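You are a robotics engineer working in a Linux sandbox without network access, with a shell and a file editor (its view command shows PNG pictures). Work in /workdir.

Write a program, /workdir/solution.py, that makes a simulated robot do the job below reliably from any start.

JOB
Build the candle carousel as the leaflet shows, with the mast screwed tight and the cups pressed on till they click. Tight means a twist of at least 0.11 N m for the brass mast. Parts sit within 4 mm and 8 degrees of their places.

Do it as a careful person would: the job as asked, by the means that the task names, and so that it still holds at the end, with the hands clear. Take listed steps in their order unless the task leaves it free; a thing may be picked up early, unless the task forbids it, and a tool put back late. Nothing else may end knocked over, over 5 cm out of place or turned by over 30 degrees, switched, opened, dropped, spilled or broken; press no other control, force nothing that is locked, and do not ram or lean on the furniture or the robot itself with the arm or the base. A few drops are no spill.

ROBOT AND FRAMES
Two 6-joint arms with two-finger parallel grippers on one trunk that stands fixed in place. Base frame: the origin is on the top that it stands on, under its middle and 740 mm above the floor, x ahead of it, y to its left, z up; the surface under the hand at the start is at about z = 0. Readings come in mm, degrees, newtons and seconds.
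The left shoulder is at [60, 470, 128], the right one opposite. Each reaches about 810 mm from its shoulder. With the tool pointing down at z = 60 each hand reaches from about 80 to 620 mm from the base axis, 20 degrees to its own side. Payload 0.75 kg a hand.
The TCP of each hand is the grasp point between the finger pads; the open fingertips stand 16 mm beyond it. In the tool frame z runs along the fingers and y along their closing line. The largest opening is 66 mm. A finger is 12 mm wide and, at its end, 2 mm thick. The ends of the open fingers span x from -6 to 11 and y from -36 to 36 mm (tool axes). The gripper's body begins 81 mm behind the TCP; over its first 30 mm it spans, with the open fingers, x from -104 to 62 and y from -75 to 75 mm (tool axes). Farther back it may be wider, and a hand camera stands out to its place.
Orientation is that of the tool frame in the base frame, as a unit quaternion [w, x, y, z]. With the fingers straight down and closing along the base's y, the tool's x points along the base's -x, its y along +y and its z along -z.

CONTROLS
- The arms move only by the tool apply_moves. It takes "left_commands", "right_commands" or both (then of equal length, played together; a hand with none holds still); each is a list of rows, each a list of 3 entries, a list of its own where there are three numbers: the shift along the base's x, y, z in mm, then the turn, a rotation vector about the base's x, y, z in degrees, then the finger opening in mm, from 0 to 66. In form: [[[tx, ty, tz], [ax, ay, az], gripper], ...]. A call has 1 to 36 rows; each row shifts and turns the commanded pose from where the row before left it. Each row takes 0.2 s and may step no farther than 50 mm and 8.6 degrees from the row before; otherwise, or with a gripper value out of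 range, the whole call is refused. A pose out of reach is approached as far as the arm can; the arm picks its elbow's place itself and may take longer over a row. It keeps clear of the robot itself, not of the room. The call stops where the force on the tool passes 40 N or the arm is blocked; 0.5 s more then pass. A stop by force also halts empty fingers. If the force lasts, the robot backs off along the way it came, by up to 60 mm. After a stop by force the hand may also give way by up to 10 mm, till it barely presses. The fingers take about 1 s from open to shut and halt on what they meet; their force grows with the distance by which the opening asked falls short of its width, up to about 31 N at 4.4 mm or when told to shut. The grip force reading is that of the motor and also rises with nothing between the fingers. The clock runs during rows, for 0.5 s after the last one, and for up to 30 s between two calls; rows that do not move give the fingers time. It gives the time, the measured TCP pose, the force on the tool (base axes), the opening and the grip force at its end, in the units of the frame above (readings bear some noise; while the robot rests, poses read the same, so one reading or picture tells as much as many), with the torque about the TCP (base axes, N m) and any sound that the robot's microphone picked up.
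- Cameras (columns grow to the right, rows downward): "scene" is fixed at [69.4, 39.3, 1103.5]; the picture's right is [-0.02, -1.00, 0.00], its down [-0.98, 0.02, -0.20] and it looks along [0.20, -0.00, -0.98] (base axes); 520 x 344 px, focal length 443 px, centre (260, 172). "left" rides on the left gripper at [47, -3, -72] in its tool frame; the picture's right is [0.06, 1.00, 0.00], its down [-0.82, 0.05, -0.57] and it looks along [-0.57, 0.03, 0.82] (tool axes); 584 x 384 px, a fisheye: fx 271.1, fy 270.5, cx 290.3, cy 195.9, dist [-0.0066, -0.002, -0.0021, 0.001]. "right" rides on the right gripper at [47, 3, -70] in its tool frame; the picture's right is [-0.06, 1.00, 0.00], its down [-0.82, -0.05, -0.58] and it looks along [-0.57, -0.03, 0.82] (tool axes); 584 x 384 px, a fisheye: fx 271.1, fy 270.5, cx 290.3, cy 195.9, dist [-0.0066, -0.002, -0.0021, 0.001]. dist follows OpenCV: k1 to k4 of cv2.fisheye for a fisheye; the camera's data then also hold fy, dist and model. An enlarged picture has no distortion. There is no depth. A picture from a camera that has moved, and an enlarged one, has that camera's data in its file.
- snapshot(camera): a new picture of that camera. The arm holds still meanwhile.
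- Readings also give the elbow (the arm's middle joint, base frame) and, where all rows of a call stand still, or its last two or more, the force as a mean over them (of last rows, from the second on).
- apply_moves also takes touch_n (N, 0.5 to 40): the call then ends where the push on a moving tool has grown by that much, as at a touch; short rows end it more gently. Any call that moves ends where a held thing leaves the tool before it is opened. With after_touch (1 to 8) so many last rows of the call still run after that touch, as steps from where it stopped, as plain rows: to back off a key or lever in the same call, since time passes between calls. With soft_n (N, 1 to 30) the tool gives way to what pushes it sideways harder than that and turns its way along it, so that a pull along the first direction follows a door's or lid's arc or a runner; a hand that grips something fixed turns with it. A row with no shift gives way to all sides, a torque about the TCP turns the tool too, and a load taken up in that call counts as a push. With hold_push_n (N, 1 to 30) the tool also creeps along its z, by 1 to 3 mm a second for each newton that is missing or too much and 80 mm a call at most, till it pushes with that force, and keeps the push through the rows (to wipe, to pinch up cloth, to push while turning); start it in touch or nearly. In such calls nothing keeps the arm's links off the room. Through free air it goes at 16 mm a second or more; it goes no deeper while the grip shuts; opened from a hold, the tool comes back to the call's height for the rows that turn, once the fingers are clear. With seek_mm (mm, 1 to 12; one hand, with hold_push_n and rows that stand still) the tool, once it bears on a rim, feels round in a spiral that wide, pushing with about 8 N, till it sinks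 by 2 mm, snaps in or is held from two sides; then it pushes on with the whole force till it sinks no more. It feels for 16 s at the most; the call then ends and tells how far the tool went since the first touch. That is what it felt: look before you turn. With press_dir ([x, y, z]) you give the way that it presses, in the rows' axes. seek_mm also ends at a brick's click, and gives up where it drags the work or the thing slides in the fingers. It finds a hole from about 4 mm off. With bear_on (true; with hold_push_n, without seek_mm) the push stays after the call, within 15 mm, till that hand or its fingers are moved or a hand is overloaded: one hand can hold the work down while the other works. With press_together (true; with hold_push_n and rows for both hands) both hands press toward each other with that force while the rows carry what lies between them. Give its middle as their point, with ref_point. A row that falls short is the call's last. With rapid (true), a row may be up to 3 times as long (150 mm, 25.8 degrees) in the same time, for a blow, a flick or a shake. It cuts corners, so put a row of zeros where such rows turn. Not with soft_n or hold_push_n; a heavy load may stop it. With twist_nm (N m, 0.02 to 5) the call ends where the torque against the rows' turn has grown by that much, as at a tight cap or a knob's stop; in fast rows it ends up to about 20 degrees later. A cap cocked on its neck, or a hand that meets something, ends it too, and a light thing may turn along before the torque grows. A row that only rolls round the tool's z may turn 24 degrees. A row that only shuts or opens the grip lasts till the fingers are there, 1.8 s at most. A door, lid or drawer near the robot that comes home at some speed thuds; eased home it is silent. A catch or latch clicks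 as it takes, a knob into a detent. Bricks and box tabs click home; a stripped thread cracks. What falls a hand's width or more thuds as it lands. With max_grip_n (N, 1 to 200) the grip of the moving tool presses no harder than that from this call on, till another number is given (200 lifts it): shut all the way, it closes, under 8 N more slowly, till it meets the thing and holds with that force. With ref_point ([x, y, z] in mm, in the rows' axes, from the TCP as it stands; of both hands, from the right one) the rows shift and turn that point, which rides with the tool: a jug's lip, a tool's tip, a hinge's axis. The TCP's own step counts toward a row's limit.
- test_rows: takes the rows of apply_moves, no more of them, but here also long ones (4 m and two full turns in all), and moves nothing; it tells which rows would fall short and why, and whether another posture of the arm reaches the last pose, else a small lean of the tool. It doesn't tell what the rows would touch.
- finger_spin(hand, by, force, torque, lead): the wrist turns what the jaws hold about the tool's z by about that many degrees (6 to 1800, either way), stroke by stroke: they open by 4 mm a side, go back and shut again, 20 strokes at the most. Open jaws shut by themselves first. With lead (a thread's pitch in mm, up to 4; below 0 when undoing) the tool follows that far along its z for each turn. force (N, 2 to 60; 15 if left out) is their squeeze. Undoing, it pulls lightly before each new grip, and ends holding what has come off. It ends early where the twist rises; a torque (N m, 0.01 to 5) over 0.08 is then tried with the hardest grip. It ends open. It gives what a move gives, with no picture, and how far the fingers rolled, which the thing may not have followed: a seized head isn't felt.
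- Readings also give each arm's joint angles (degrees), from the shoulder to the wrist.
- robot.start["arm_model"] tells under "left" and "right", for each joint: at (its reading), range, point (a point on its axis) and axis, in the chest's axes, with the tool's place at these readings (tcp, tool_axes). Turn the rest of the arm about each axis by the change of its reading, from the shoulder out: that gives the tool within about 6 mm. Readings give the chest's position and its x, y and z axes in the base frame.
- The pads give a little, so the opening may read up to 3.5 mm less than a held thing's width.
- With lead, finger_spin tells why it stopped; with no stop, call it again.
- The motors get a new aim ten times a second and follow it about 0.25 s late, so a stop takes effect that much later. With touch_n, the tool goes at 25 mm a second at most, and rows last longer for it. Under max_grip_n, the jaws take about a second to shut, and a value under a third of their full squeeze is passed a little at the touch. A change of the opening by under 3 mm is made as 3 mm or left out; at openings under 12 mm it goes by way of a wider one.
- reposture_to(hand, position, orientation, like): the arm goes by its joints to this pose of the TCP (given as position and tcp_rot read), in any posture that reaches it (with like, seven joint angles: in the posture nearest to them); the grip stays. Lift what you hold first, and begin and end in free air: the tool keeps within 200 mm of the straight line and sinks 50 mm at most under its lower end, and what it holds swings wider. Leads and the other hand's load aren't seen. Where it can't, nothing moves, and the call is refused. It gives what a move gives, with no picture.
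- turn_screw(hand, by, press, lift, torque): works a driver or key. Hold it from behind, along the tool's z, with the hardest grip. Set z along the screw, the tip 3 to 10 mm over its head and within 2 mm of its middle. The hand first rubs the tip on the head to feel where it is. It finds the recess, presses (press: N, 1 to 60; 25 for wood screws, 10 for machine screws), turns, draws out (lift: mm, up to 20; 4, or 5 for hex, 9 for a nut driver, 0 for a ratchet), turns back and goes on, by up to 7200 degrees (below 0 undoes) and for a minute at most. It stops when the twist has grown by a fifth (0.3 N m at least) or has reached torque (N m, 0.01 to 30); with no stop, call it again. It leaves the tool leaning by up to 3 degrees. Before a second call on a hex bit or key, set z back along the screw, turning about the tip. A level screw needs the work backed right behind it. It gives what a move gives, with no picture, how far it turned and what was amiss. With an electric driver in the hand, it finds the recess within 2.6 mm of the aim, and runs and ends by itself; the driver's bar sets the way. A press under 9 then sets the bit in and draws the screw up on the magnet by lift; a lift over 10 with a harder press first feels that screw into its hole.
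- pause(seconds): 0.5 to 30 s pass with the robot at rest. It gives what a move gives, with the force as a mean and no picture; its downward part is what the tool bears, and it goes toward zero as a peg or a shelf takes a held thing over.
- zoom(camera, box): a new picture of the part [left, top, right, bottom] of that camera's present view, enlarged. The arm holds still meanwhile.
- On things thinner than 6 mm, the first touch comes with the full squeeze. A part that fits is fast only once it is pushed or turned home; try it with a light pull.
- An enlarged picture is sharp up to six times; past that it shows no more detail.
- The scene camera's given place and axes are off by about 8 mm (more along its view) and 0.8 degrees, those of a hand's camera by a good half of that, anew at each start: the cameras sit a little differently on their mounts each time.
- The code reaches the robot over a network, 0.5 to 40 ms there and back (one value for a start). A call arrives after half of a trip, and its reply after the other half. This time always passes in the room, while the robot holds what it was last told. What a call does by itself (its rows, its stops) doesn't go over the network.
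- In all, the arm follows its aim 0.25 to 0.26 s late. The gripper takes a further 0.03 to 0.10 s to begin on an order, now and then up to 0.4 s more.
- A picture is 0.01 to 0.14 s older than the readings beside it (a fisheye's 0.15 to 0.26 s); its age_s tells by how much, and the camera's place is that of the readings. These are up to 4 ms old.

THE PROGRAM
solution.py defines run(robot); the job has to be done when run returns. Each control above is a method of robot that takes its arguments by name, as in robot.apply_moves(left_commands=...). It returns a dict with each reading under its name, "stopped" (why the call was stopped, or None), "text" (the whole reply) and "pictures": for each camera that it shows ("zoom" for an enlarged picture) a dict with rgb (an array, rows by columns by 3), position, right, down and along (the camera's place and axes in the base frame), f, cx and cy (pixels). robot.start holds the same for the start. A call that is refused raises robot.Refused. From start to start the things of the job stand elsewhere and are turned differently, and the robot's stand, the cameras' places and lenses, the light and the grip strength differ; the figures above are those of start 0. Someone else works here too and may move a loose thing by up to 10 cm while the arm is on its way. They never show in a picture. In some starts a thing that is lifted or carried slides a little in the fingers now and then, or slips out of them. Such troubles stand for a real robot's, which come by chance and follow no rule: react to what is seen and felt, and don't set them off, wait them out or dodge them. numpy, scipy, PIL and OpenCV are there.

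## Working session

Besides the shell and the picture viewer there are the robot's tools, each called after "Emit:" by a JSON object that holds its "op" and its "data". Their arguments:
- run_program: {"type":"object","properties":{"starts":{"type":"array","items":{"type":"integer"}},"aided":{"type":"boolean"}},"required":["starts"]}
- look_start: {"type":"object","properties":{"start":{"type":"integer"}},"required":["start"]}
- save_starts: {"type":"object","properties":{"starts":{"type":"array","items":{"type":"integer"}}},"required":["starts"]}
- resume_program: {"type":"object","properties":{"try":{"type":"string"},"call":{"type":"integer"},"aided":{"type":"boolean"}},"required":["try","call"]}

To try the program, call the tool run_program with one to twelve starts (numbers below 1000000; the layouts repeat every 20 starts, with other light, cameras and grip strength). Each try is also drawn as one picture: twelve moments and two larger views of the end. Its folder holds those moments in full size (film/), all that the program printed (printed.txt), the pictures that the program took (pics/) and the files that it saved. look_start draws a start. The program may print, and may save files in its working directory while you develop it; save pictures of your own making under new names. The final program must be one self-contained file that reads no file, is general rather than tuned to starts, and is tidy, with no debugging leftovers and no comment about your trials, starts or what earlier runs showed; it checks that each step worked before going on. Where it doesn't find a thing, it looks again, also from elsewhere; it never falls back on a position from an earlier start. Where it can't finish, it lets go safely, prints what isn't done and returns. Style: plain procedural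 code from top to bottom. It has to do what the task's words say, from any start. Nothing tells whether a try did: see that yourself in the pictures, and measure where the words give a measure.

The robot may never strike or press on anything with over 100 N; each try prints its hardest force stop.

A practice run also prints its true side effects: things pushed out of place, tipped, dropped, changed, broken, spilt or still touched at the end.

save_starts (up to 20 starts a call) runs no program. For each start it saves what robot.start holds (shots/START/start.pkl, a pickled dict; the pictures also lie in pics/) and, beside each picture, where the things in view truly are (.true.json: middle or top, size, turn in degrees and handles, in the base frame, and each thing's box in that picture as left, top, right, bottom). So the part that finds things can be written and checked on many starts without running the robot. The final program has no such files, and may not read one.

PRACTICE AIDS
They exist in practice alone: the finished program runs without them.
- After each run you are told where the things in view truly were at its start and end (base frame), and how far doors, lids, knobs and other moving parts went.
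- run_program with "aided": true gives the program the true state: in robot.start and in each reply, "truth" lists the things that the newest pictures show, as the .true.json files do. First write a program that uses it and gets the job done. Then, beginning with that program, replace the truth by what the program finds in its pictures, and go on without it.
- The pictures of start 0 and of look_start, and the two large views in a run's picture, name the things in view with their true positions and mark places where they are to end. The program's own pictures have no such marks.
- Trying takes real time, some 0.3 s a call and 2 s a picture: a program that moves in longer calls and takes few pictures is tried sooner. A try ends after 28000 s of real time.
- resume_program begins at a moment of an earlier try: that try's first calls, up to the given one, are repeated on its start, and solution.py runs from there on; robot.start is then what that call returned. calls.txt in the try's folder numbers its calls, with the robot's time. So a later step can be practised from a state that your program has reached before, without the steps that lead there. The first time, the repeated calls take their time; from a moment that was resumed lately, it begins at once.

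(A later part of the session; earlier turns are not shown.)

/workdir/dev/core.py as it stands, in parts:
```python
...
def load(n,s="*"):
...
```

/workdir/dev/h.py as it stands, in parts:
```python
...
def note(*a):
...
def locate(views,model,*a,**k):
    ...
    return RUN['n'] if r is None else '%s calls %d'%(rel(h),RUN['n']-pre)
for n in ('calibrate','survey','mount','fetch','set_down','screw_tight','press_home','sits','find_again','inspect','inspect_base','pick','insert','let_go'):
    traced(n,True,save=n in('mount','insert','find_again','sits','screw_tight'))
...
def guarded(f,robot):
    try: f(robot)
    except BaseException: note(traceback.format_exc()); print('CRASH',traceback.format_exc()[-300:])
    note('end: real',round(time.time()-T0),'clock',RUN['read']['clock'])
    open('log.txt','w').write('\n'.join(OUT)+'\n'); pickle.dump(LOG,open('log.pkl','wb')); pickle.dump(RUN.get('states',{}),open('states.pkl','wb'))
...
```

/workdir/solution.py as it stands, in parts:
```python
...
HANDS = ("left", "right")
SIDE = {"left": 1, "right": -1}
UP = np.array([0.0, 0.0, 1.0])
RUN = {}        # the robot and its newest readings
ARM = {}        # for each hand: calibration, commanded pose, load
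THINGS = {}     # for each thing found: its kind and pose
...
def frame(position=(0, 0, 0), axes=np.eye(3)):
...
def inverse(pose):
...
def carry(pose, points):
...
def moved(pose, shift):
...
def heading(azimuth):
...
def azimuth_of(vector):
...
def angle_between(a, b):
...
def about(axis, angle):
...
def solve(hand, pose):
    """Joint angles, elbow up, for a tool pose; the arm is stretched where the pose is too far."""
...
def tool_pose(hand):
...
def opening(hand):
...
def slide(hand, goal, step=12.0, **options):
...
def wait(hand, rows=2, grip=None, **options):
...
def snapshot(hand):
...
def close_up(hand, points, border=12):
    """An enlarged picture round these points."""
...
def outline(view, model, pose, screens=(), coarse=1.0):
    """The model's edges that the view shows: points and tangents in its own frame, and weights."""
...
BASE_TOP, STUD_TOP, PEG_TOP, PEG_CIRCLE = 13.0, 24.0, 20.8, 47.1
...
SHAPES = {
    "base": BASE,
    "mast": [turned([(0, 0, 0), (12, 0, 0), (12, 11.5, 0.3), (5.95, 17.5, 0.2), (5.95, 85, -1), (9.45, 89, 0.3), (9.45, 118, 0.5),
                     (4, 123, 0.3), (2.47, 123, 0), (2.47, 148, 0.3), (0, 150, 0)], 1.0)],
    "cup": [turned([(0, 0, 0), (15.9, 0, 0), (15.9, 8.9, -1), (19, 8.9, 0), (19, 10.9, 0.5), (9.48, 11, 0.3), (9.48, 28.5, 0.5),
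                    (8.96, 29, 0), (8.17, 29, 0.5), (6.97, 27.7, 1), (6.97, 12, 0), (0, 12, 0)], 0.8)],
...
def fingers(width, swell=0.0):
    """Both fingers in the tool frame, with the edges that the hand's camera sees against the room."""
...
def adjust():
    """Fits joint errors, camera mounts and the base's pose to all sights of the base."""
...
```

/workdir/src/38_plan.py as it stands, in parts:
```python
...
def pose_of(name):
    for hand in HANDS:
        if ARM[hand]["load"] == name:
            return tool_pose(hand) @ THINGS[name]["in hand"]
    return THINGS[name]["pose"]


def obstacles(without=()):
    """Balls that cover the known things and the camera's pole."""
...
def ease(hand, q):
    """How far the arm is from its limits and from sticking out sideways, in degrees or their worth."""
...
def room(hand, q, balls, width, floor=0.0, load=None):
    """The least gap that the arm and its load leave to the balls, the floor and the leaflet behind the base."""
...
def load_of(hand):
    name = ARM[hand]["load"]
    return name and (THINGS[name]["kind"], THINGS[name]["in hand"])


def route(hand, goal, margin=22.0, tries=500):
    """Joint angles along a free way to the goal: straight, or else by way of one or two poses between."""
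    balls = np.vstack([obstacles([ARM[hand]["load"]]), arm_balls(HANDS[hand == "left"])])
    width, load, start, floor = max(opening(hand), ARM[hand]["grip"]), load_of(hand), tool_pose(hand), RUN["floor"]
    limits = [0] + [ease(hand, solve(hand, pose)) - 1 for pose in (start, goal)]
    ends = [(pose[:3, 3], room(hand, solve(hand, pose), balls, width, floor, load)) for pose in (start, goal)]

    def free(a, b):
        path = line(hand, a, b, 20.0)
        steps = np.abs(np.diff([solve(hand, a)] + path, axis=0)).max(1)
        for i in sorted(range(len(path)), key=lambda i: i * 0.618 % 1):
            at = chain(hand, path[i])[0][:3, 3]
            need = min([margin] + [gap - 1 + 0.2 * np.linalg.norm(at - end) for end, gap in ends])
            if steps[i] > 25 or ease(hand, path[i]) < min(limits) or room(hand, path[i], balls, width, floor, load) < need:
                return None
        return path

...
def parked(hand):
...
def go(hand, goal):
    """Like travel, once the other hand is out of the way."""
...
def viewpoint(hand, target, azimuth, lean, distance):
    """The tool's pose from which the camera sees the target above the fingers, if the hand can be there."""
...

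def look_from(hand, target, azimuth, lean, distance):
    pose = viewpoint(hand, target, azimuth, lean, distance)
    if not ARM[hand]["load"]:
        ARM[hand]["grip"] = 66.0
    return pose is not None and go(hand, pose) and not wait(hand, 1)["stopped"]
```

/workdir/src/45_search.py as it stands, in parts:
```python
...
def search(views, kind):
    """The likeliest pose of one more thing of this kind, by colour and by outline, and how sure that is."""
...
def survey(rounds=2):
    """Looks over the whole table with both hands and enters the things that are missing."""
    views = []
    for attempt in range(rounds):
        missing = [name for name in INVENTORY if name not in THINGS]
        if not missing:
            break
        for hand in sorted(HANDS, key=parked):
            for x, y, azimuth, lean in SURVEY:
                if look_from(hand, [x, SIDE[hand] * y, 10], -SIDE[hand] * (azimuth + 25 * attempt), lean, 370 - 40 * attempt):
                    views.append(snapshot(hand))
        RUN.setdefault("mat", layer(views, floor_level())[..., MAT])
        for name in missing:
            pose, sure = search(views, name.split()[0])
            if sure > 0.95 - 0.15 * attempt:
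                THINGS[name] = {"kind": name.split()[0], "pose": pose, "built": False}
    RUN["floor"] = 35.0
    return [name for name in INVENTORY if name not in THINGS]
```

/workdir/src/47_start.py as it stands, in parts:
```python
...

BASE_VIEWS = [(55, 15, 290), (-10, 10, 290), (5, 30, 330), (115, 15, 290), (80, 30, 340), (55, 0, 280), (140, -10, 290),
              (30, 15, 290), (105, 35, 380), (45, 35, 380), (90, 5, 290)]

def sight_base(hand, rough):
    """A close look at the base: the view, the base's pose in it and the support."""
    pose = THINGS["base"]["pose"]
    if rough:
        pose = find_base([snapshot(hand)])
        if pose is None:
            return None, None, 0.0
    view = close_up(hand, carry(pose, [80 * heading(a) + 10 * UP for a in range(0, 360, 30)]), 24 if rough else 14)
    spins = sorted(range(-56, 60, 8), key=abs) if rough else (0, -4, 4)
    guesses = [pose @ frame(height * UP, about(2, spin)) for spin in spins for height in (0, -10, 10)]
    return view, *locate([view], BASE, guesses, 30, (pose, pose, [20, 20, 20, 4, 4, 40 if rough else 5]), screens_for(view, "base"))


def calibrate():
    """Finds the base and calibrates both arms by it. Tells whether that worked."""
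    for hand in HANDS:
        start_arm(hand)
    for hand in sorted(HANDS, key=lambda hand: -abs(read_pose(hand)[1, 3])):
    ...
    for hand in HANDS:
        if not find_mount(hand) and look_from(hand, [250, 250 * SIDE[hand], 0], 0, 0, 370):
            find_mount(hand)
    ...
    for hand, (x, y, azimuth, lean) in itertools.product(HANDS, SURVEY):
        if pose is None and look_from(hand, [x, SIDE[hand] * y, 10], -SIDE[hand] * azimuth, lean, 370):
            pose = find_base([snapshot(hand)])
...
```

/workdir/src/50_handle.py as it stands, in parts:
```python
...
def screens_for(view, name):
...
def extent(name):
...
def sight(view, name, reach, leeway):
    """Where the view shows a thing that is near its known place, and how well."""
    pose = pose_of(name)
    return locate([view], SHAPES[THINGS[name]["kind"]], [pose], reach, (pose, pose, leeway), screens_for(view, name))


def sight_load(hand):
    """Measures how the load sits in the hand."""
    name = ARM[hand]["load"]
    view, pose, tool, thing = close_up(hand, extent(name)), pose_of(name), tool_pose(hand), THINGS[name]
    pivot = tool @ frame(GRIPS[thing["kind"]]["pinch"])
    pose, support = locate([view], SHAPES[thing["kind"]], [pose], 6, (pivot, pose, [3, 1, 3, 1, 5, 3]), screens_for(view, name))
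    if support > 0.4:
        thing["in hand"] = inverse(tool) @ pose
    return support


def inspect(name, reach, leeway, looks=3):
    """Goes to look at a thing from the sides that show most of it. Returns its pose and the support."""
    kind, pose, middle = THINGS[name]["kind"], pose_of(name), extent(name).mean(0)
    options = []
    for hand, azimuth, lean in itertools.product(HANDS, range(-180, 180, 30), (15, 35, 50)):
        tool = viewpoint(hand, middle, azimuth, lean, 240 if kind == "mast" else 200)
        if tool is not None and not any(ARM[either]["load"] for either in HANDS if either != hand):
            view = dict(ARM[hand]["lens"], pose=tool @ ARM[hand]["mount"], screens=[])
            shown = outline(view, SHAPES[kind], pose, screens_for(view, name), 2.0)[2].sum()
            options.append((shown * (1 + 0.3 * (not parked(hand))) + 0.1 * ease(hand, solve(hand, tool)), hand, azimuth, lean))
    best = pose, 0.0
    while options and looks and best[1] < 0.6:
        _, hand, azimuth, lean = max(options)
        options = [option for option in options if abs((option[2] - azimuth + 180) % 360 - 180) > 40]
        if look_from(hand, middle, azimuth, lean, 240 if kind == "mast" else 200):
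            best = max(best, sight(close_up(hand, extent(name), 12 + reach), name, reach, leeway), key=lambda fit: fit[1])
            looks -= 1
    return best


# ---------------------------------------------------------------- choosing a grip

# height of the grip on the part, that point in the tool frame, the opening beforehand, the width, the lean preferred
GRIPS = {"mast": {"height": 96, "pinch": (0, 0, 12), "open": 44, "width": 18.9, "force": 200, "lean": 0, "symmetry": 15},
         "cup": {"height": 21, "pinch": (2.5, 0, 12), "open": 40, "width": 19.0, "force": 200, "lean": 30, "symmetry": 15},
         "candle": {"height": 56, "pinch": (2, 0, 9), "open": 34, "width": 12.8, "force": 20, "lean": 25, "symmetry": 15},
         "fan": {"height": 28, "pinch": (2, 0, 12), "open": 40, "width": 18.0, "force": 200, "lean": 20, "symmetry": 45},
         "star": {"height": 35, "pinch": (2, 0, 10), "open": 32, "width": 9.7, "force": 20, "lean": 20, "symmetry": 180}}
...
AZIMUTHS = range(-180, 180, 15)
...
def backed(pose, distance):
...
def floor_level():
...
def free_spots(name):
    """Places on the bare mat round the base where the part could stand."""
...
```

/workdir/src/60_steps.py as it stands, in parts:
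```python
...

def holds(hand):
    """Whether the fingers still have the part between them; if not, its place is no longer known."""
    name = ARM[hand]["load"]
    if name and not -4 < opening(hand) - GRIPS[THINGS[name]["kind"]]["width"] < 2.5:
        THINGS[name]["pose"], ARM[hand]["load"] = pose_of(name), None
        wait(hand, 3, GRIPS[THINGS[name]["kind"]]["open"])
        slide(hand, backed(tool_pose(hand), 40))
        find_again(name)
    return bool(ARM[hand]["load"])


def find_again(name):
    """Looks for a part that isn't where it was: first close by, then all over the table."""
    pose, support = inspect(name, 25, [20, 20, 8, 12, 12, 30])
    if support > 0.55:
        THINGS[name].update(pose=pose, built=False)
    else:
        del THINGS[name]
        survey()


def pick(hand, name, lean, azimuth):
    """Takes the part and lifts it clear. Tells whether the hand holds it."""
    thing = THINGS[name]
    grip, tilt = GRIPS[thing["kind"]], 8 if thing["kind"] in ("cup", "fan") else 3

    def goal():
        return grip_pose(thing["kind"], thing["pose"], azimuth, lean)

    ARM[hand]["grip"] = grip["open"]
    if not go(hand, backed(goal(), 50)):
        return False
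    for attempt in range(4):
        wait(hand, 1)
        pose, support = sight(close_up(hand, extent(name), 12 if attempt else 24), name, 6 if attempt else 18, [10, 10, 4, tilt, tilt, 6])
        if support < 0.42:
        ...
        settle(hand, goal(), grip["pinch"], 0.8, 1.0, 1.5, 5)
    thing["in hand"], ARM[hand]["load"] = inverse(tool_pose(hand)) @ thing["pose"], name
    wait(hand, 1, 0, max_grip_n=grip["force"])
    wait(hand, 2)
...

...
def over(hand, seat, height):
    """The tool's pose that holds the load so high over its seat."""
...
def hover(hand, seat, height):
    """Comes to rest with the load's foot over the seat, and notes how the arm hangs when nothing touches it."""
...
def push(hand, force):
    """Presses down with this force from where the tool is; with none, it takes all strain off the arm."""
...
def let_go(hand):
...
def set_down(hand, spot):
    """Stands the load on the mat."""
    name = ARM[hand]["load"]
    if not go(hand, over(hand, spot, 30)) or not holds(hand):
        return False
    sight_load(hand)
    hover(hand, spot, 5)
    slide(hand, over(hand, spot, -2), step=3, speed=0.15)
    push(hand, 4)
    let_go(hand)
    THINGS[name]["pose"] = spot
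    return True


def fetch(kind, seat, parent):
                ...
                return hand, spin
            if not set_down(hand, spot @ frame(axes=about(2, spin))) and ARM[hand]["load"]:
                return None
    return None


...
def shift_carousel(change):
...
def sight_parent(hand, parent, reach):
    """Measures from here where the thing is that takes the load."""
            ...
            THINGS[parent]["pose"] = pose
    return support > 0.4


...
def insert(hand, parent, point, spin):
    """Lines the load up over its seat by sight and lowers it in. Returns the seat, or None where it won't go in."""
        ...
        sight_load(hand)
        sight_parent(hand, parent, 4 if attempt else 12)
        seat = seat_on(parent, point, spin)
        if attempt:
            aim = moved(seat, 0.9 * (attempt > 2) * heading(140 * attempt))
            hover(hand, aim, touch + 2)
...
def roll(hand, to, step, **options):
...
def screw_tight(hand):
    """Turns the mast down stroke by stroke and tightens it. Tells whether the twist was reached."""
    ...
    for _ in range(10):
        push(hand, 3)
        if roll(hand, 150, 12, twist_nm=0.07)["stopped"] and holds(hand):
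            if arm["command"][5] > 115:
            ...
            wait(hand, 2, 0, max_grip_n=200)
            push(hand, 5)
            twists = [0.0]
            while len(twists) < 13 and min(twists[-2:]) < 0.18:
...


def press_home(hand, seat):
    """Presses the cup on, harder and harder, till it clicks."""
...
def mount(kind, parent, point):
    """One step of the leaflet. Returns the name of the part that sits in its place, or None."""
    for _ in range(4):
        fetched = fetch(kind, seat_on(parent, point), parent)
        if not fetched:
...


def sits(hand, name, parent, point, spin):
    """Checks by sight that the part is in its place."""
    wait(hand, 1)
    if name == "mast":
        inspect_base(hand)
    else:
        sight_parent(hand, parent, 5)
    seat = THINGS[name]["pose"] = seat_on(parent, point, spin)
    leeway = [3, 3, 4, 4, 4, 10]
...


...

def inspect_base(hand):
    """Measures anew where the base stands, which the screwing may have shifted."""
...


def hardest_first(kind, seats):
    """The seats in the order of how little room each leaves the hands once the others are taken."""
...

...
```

View /workdir/view/a.png

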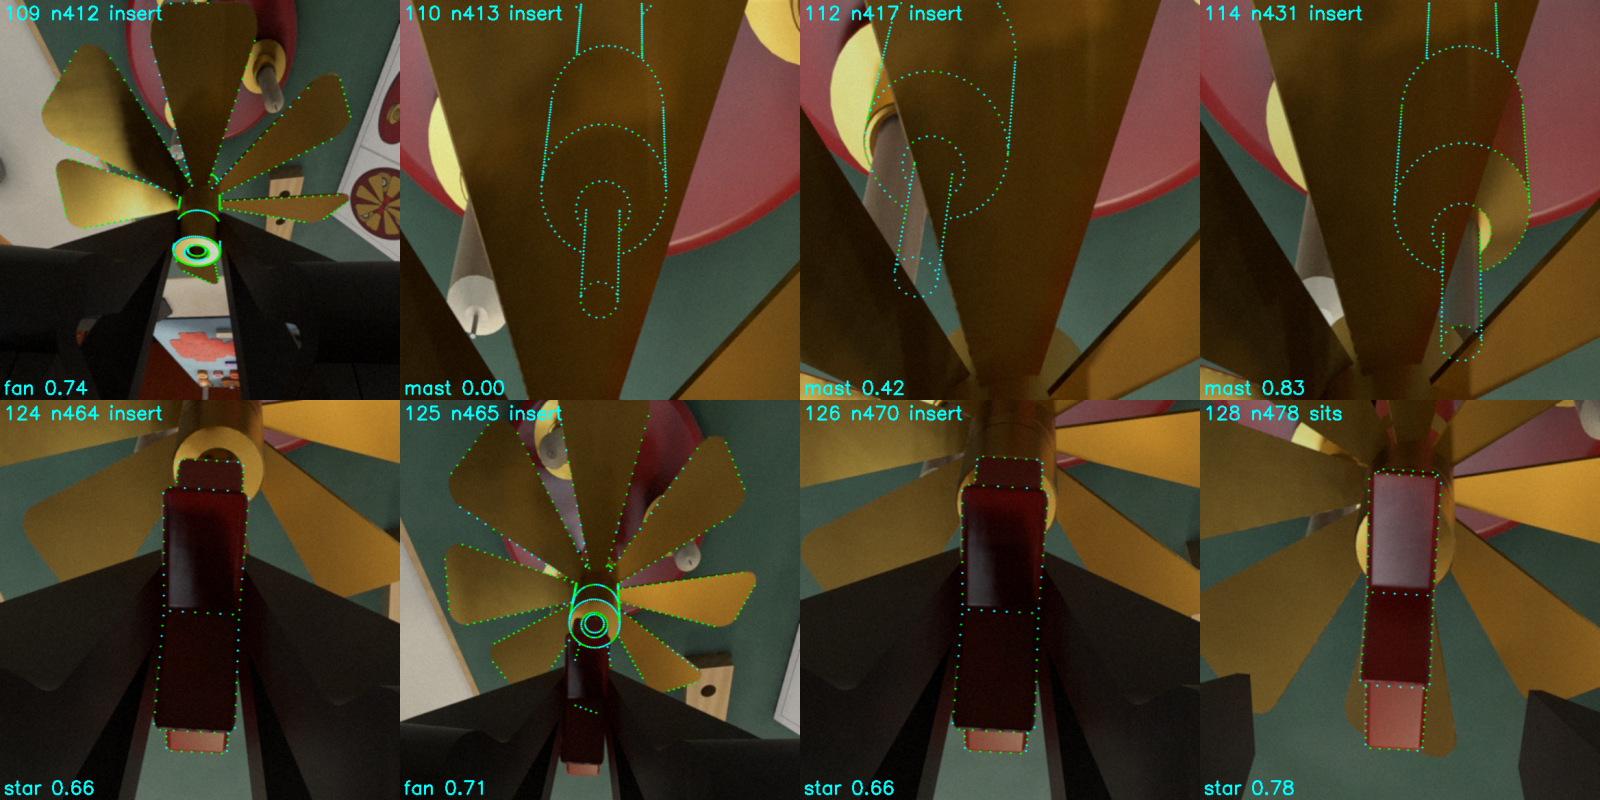

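```bash
cd /workdir/dev && python3 -c "
from core import *
L=load(29,7)
for i in (129,131,138,155):
    print(i,[t for t in L[i]['truth'] if 'star' in t['name'] or 'fan' in t['name']])
"; cd ..; grep -h "sight #.* mast" runs/029_start{3,12}/log.txt | tail -30 | grep "0\.[0-9]* d" | awk '$1>400' | sed 's/  */ /g'; cat runs/029_start7/calls.txt | sed -n 455,462p | cut -c1-300
```

```text
129 [{'name': 'brass fan wheel', 'centre': [355.0, 10.0, 171.0], 'size': [122.0, 122.0, 40.0], 'yaw': 90.0, 'tilt': 4, 'foot_top_z': [147.0, 196.0]}, {'name': 'red star', 'centre': [357.0, 11.0, 214.0], 'size': [46.0, 10.0, 60.0], 'yaw': -90.0, 'tilt': 0, 'foot_top_z': [184.0, 244.0]}]
131 [{'name': 'brass fan wheel', 'centre': [355.0, 11.0, 171.0], 'size': [122.0, 122.0, 40.0], 'yaw': 91.0, 'tilt': 5, 'foot_top_z': [145.0, 197.0]}, {'name': 'red star', 'centre': [354.0, 17.0, 207.0], 'size': [46.0, 10.0, 60.0], 'yaw': -90.0, 'tilt': 12, 'foot_top_z': [173.0, 241.0]}]
138 [{'name': 'brass fan wheel', 'centre': [355.0, 11.0, 171.0], 'size': [122.0, 122.0, 40.0], 'yaw': 92.0, 'tilt': 5, 'foot_top_z': [145.0, 197.0]}, {'name': 'red star', 'centre': [354.0, 13.0, 251.0], 'size': [46.0, 10.0, 60.0], 'yaw': -90.0, 'tilt': 0, 'foot_top_z': [221.0, 281.0]}]
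155 [{'name': 'brass fan wheel', 'centre': [354.0, 11.0, 171.0], 'size': [122.0, 122.0, 40.0], 'yaw': 93.0, 'tilt': 5, 'foot_top_z': [144.0, 198.0]}, {'name': 'red star', 'centre': [350.0, 13.0, 207.0], 'size': [46.0, 10.0, 60.0], 'yaw': -90.0, 'tilt': 11, 'foot_top_z': [174.0, 239.0]}]
 442 sight #114 mast 0.90 d[-1.2 1.3 -0.2] tilt 0.1 at [353.8 10.7 23.7] [353, 9, 98] y-99 t0 z23
 446 sight #116 mast 0.87 d[ 0.1 0.1 -0. ] tilt 0.2 at [353.9 10.8 23.7] [353, 9, 98] y-99 t0 z23
 458 sight #118 mast 0.71 d[-0.2 -0.4 0.1] tilt 0.1 at [353.7 10.4 23.8] [353, 9, 98] y-99 t0 z23
 431 sight #115 mast 0.86 d[-0.3 1.1 -0.2] tilt 0.1 at [311.7 11.9 24.1] [304, 11, 98] y-86 t0 z23
 435 sight #117 mast 0.88 d[ 0.1 -0.2 0.2] tilt 0.1 at [311.7 11.7 24.3] [304, 11, 98] y-86 t0 z23
 448 sight #119 mast 0.84 d[-0.1 -0.6 0. ] tilt 0.0 at [311.6 11.1 24.3] [304, 11, 98] y-86 t0 z23
455 576.4 s apply_moves
456 577.1 s apply_moves
457 578.7 s apply_moves
458 578.7 s zoom
459 580.4 s apply_moves
460 581.5 s apply_moves
461 582.6 s apply_moves
462 584.2 s apply_moves
```

```bash
cd /workdir && python3 - <<'EOF'
import re
def sub(f,a,b,cnt=1):
    s=open(f).read(); assert a in s,(f,a); open(f,'w').write(s.replace(a,b) if cnt==0 else s.replace(a,b,cnt))
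sub('src/38_plan.py','''def look_from(hand, target, azimuth, lean, distance):
    pose = viewpoint(hand, target, azimuth, lean, distance)
    if not''','''def viewpoints(hand, target, leans, distances):
    poses = [viewpoint(hand, target, *way) for way in itertools.product(range(-180, 180, 20), leans, distances)]
    return [pose for pose in poses if pose is not None]


def look_from(hand, pose):
    if not''')
sub('src/45_search.py','look_from(hand, [x, SIDE[hand] * y, 10], -SIDE[hand] * (azimuth + 25 * attempt), lean, 370 - 40 * attempt)',
 'look_from(hand, viewpoint(hand, [x, SIDE[hand] * y, 10], -SIDE[hand] * (azimuth + 25 * attempt), lean, 370 - 40 * attempt))')
s=open('src/47_start.py').read()
s=s.replace(s[s.index('BASE_VIEWS ='):s.index('def sight_base')],'')
s=s.replace('look_from(hand, [250, 250 * SIDE[hand], 0], 0, 0, 370)','look_from(hand, viewpoint(hand, [250, 250 * SIDE[hand], 0], 0, 0, 370))')
s=s.replace('look_from(hand, [x, SIDE[hand] * y, 10], -SIDE[hand] * azimuth, lean, 370)','look_from(hand, viewpoint(hand, [x, SIDE[hand] * y, 10], -SIDE[hand] * azimuth, lean, 370))')
s=s.replace(s[s.index('    for hand in HANDS:\n        sights = ARM'):],'''    return all(calibrate_arm(hand) for hand in HANDS)


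''')
s=s.replace('def calibrate():','''def calibrate_arm(hand):
    """Sights the base from postures that differ as much as the room allows."""
    sights, tried = ARM[hand]["sights"], []
    while len(sights) < 7 and len(tried) < 12:
        poses = viewpoints(hand, carry(THINGS["base"]["pose"], BASE_TOP * UP), (0, 15, 30, 42), (285, 345))
        postures = np.array([solve(hand, pose) for pose in poses]).reshape(-1, 6)
        novelty = [min([np.linalg.norm((q - other) / [20, 20, 20, 35, 25, 70]) for other in tried] + [1.8])
                   + min(ease(hand, q), 20) / 25 - abs(q[5]) / 400 for q in postures]
        if not poses:
            break
        tried.append(postures[np.argmax(novelty)])
        if look_from(hand, poses[np.argmax(novelty)]):
            view, pose, support = sight_base(hand, not sights)
            if support > 0.6:
                if not any(ARM[either]["sights"] for either in HANDS):
                    THINGS["base"]["pose"] = pose
                spin = azimuth_of(pose[:3, 0]) - azimuth_of(THINGS["base"]["pose"][:3, 0])
                sights.append((view["joints"], inverse(view["pose"]) @ pose @ frame(axes=about(2, -120 * round(spin / 120)))))
                adjust()
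    return len(sights) >= 3


def calibrate():''')
open('src/47_start.py','w').write(s)

s=open('src/50_handle.py').read()
s=s.replace(s[s.index('def sight_load'):s.index('# ---------------------------------------------------------------- choosing a grip')],'''def sight_load(hand):
    """Measures how the load sits in the hand, also where it has slid or swung between the fingers."""
    name = ARM[hand]["load"]
    view, was, tool, thing = close_up(hand, extent(name)), pose_of(name), tool_pose(hand), THINGS[name]
    model, pivot = SHAPES[thing["kind"]], tool @ frame(GRIPS[thing["kind"]]["pinch"])
    pose, support = locate([view], model, [was], 6, (pivot, was, [3, 1, 3, 1, 5, 3]), screens_for(view, name))
    if support < max(0.6, 0.85 * thing["support"]):
        view = close_up(hand, np.vstack([extent(name), extent(name) - 30 * UP]), 20)
        guesses = [moved(pivot @ frame(axes=about(1, swung)) @ inverse(pivot) @ was, -slid * UP)
                   for slid in range(0, 36, 5) for swung in (0, -8, 8, -18, 18)]
        wide = locate([view], model, guesses, 8, (pivot, was, [15, 1, 15, 1, 20, 5]), screens_for(view, name))
        if wide[1] > support + 0.05:
            pose, support = wide
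    if support > 0.45:
        thing.update({"in hand": inverse(tool) @ pose, "support": support})
    return support


def inspect(name, reach, leeway, looks=3):
    """Goes to look at a thing from the sides that show most of it. Returns its pose and the support."""
    kind, pose = THINGS[name]["kind"], pose_of(name)
    options = []
    for hand in [hand for hand in HANDS if ARM[hand]["load"]] or HANDS:
        for tool in viewpoints(hand, extent(name).mean(0), (15, 35, 50), [{"base": 290, "mast": 240}.get(kind, 200)]):
            view = dict(ARM[hand]["lens"], pose=tool @ ARM[hand]["mount"], screens=[])
            shown = outline(view, SHAPES[kind], pose, screens_for(view, name), 2.0)[2].sum()
            options.append((shown * (1 + 0.3 * (not parked(hand))) + 0.1 * ease(hand, solve(hand, tool)), hand, tool))
    best = pose, 0.0
    while options and looks and best[1] < 0.6:
        _, hand, tool = max(options, key=lambda option: option[0])
        options = [option for option in options if angle_between(option[2][:3, 1], tool[:3, 1]) > 45]
        if look_from(hand, tool):
            best = max(best, sight(close_up(hand, extent(name), 12 + reach), name, reach, leeway), key=lambda fit: fit[1])
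            looks -= 1
    return best


''')
s=s.replace('''    pose = pose_of(name)
    return locate([view], SHAPES[THINGS[name]["kind"]], [pose], reach, (pose, pose, leeway), screens_for(view, name))''','''    pose, kind = pose_of(name), THINGS[name]["kind"]
    spins = sorted(range(-int(leeway[5]), int(leeway[5]) + 1, 5), key=abs) if leeway[5] >= 10 and kind in ("base", "fan", "star") else [0]
    guesses = [pose @ frame(axes=about(2, spin)) for spin in spins]
    return locate([view], SHAPES[kind], guesses, reach, (pose, pose, leeway), screens_for(view, name))''')
open('src/50_handle.py','w').write(s)

s=open('src/60_steps.py').read()
s=s.replace(s[s.index('def holds'):s.index('def pick')],'''def holds(hand):
    name = ARM[hand]["load"]
    return bool(name) and -4 < opening(hand) - GRIPS[THINGS[name]["kind"]]["width"] < 2.5


def find_again(name):
    """Looks for a part that isn't where it was: first close by, then all over the table."""
    pose, support = inspect(name, 25, [20, 20, 8, 12, 12, 30], 2)
    if support > 0.6:
        THINGS[name].update(pose=pose, built=False)
    else:
        del THINGS[name]
        survey()


def free_hand(hand):
    """Stands the load on the mat or, where it has slipped out, looks for it."""
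    name = ARM[hand]["load"]
    if holds(hand):
        kind, held = THINGS[name]["kind"], THINGS[name]["in hand"]
        balls = obstacles([name])
        spots = [spot @ frame(axes=about(2, spin)) for spot in free_spots(name) for spin in AZIMUTHS]
        worth = [min(ease(hand, q), room(hand, q, balls, GRIPS[kind]["open"], floor_level() - 8))
                 for q in (solve(hand, spot @ inverse(held)) for spot in spots)]
        if spots and max(worth) > 0:
            set_down(hand, spots[np.argmax(worth)])
    if ARM[hand]["load"] and not holds(hand):
        THINGS[name]["pose"], ARM[hand]["load"] = frame([*pose_of(name)[:2, 3], floor_level()]), None
        wait(hand, 3, GRIPS[THINGS[name]["kind"]]["open"])
        slide(hand, backed(tool_pose(hand), 40))
        find_again(name)
    return not ARM[hand]["load"]


''')
s=s.replace('''    thing["in hand"], ARM[hand]["load"] = inverse(tool_pose(hand)) @ thing["pose"], name
''','''    thing["in hand"], thing["support"], ARM[hand]["load"] = inverse(tool_pose(hand)) @ thing["pose"], 0.0, name
''')
s=s.replace('''    if not go(hand, over(hand, spot, 30)) or not holds(hand):
        return False
    sight_load(hand)
    hover(hand, spot, 5)
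    slide(hand, over(hand, spot, -2), step=3, speed=0.15)
    push(hand, 4)
    let_go(hand)
    THINGS[name]["pose"] = spot
    return True
''','''    if go(hand, over(hand, spot, 40)) and holds(hand):
        sight_load(hand)
        hover(hand, spot, 5)
    else:
        return
    if holds(hand):
        slide(hand, over(hand, spot, -2), step=3, speed=0.15)
        push(hand, 4)
        let_go(hand)
        THINGS[name]["pose"] = spot
''')
s=s.replace('''            if not set_down(hand, spot @ frame(axes=about(2, spin))) and ARM[hand]["load"]:
                return None
''','''            set_down(hand, spot @ frame(axes=about(2, spin)))
        if not free_hand(hand):
            return None
''')
s=s.replace('''    if support > 0.4:
        shift_carousel(frame(pose''','''    if support > 0.55:
        shift_carousel(frame(pose''').replace("    return support > 0.4\n","    return support > 0.55\n")
s=s.replace('''        sight_parent(hand, parent, 4 if attempt else 12)
''','''        sight_parent(hand, parent if attempt or parent != "mast" else "base", 4 if attempt else 12)
''')
s=s.replace("aim = moved(seat, 0.9 * (attempt > 2) * heading(140 * attempt))","aim = moved(seat, (2.5 if parent == \"mast\" else 0.9) * (attempt > 2) * heading(140 * attempt))")
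s=s.replace("        push(hand, 3)\n        if roll(hand, 150","        push(hand, 10)\n        if roll(hand, 150").replace("            push(hand, 5)\n","            push(hand, 10)\n")
s=s.replace(s[s.index('        name = ARM[hand]["load"]\n        seat = insert'):s.index('def sits')],'''        name = ARM[hand]["load"]
        seat = insert(hand, parent, point, spin)
        if seat is not None:
            if kind == "mast":
                fast = screw_tight(hand)
            elif kind == "cup":
                fast = press_home(hand, seat)
            else:
                slide(hand, over(hand, seat, -0.5), step=3, speed=0.15)
                fast = not push(hand, 3)["stopped"]
            if holds(hand):
                let_go(hand)
                if fast and sits(hand, name, parent, point, spin):
                    return name
        if not free_hand(hand):
            return None
    return None


''')
s=s.replace('''    if name == "mast":
        inspect_base(hand)
    else:''','''    if name == "mast":
        pose, support = inspect("base", 25, [20, 20, 0.5, 0.1, 0.1, 40])
        if support > 0.6:
            THINGS["base"]["pose"] = frame(pose[:3, 3], about(2, azimuth_of(pose[:3, 0])))
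    else:''')
s=s.replace(s[s.index('def inspect_base'):s.index('def hardest_first')],'')
s=s.replace("    for _ in range(4):\n        fetched","    for _ in range(6):\n        fetched")
open('src/60_steps.py','w').write(s)

s=open('dev/h.py').read()
s=s.replace("'inspect_base',","'free_hand',")
s=s.replace("    note('end: real'","""    if RUN.get('truth') is not None:
        T=robot.snapshot(camera='scene').get('truth') or []; m=[t for t in T if 'mast' in t['name']]
        note('FINAL',' | '.join('%s %s t%d z%d'%(t['name'].split()[-1],[int(a-b) for a,b in zip(t['centre'][:2],m[0]['centre'])] if m and 'mast' not in t['name'] else t['centre'],t['tilt'],t['centre'][2])+(' y%d'%t['yaw'] if 'base' in t['name'] or 'star' in t['name'] else '') for t in T if 'leaf' not in t['name'] and 'board' not in t['name']))
    note('end: real'""")
open('dev/h.py','w').write(s)
EOF
cat > dev/sum.py <<'EOF'
import sys,glob,re
run=int(sys.argv[1]); only=sys.argv[2:]
for d in sorted(glob.glob('/workdir/runs/%03d_start*'%run),key=lambda d:int(d.split('start')[1])):
    if only and d.split('start')[1] not in only: continue
    try: L=[re.sub(r'\s+',' ',l).strip() for l in open(d+'/log.txt')]
    except Exception: print(d,'no log'); continue
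    print('==',d.split('/')[-1],open(d+'/printed.txt').read().strip()[-90:],L[-1])
    hov=0; picks=[]
    for l in L:
        if '> insert' in l: hov=0; what=l
        if ' hover ' in l: hov+=1
        if '< insert' in l and (hov>1 or 'None' in l): print('  ',what[:40],'hovers',hov,'None' in l and 'FAILED' or '')
        m=re.search(r'sight_load #\d+ (\S+) d\[(.*?)\] turn (\S+)',l)
        if m and (float(m[1])<0.55 or max(abs(float(x)) for x in m[2].split())>4.5 or float(m[3])>7): print('  ',l[:130])
        m=re.search(r' sight #\d+ .*? (\d\.\d\d) d\[(.*?)\]',l)
        if m and (float(m[1])<0.55 or max(abs(float(x)) for x in m[2].split())>8): print('  ',l[:130])
        if ('!!' in l and 'heard: snap' not in l and 'torque grew' not in l) or any(k in l for k in ('FAILED','> find_again','> set_down','sits False','pick False','tight False','home False','Traceback','Error','fetch None')): print('  ',l.replace('; the commanded pose is now the measured one','')[:150])
        if 'FINAL' in l:
            parts=l.split('FINAL ')[-1].split(' | '); out=[]
            for p in parts:
                m=re.match(r'(\w+) \[(.*?)\] t(\d+) z(\d+)',p)
                if not m: continue
                z={'candle':72,'wheel':171,'star':207,'mast':98,'cup':38,'base':21}[m[1]]
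                if m[1] in('star','wheel','base') or abs(int(m[4])-z)>1 or int(m[3])>3: out.append(p)
            print('   FINAL',len(parts),' | '.join(out))
EOF
./build.sh h; python3 -m pyflakes solution.py 2>/dev/null | head
```

```text
(no output)
```

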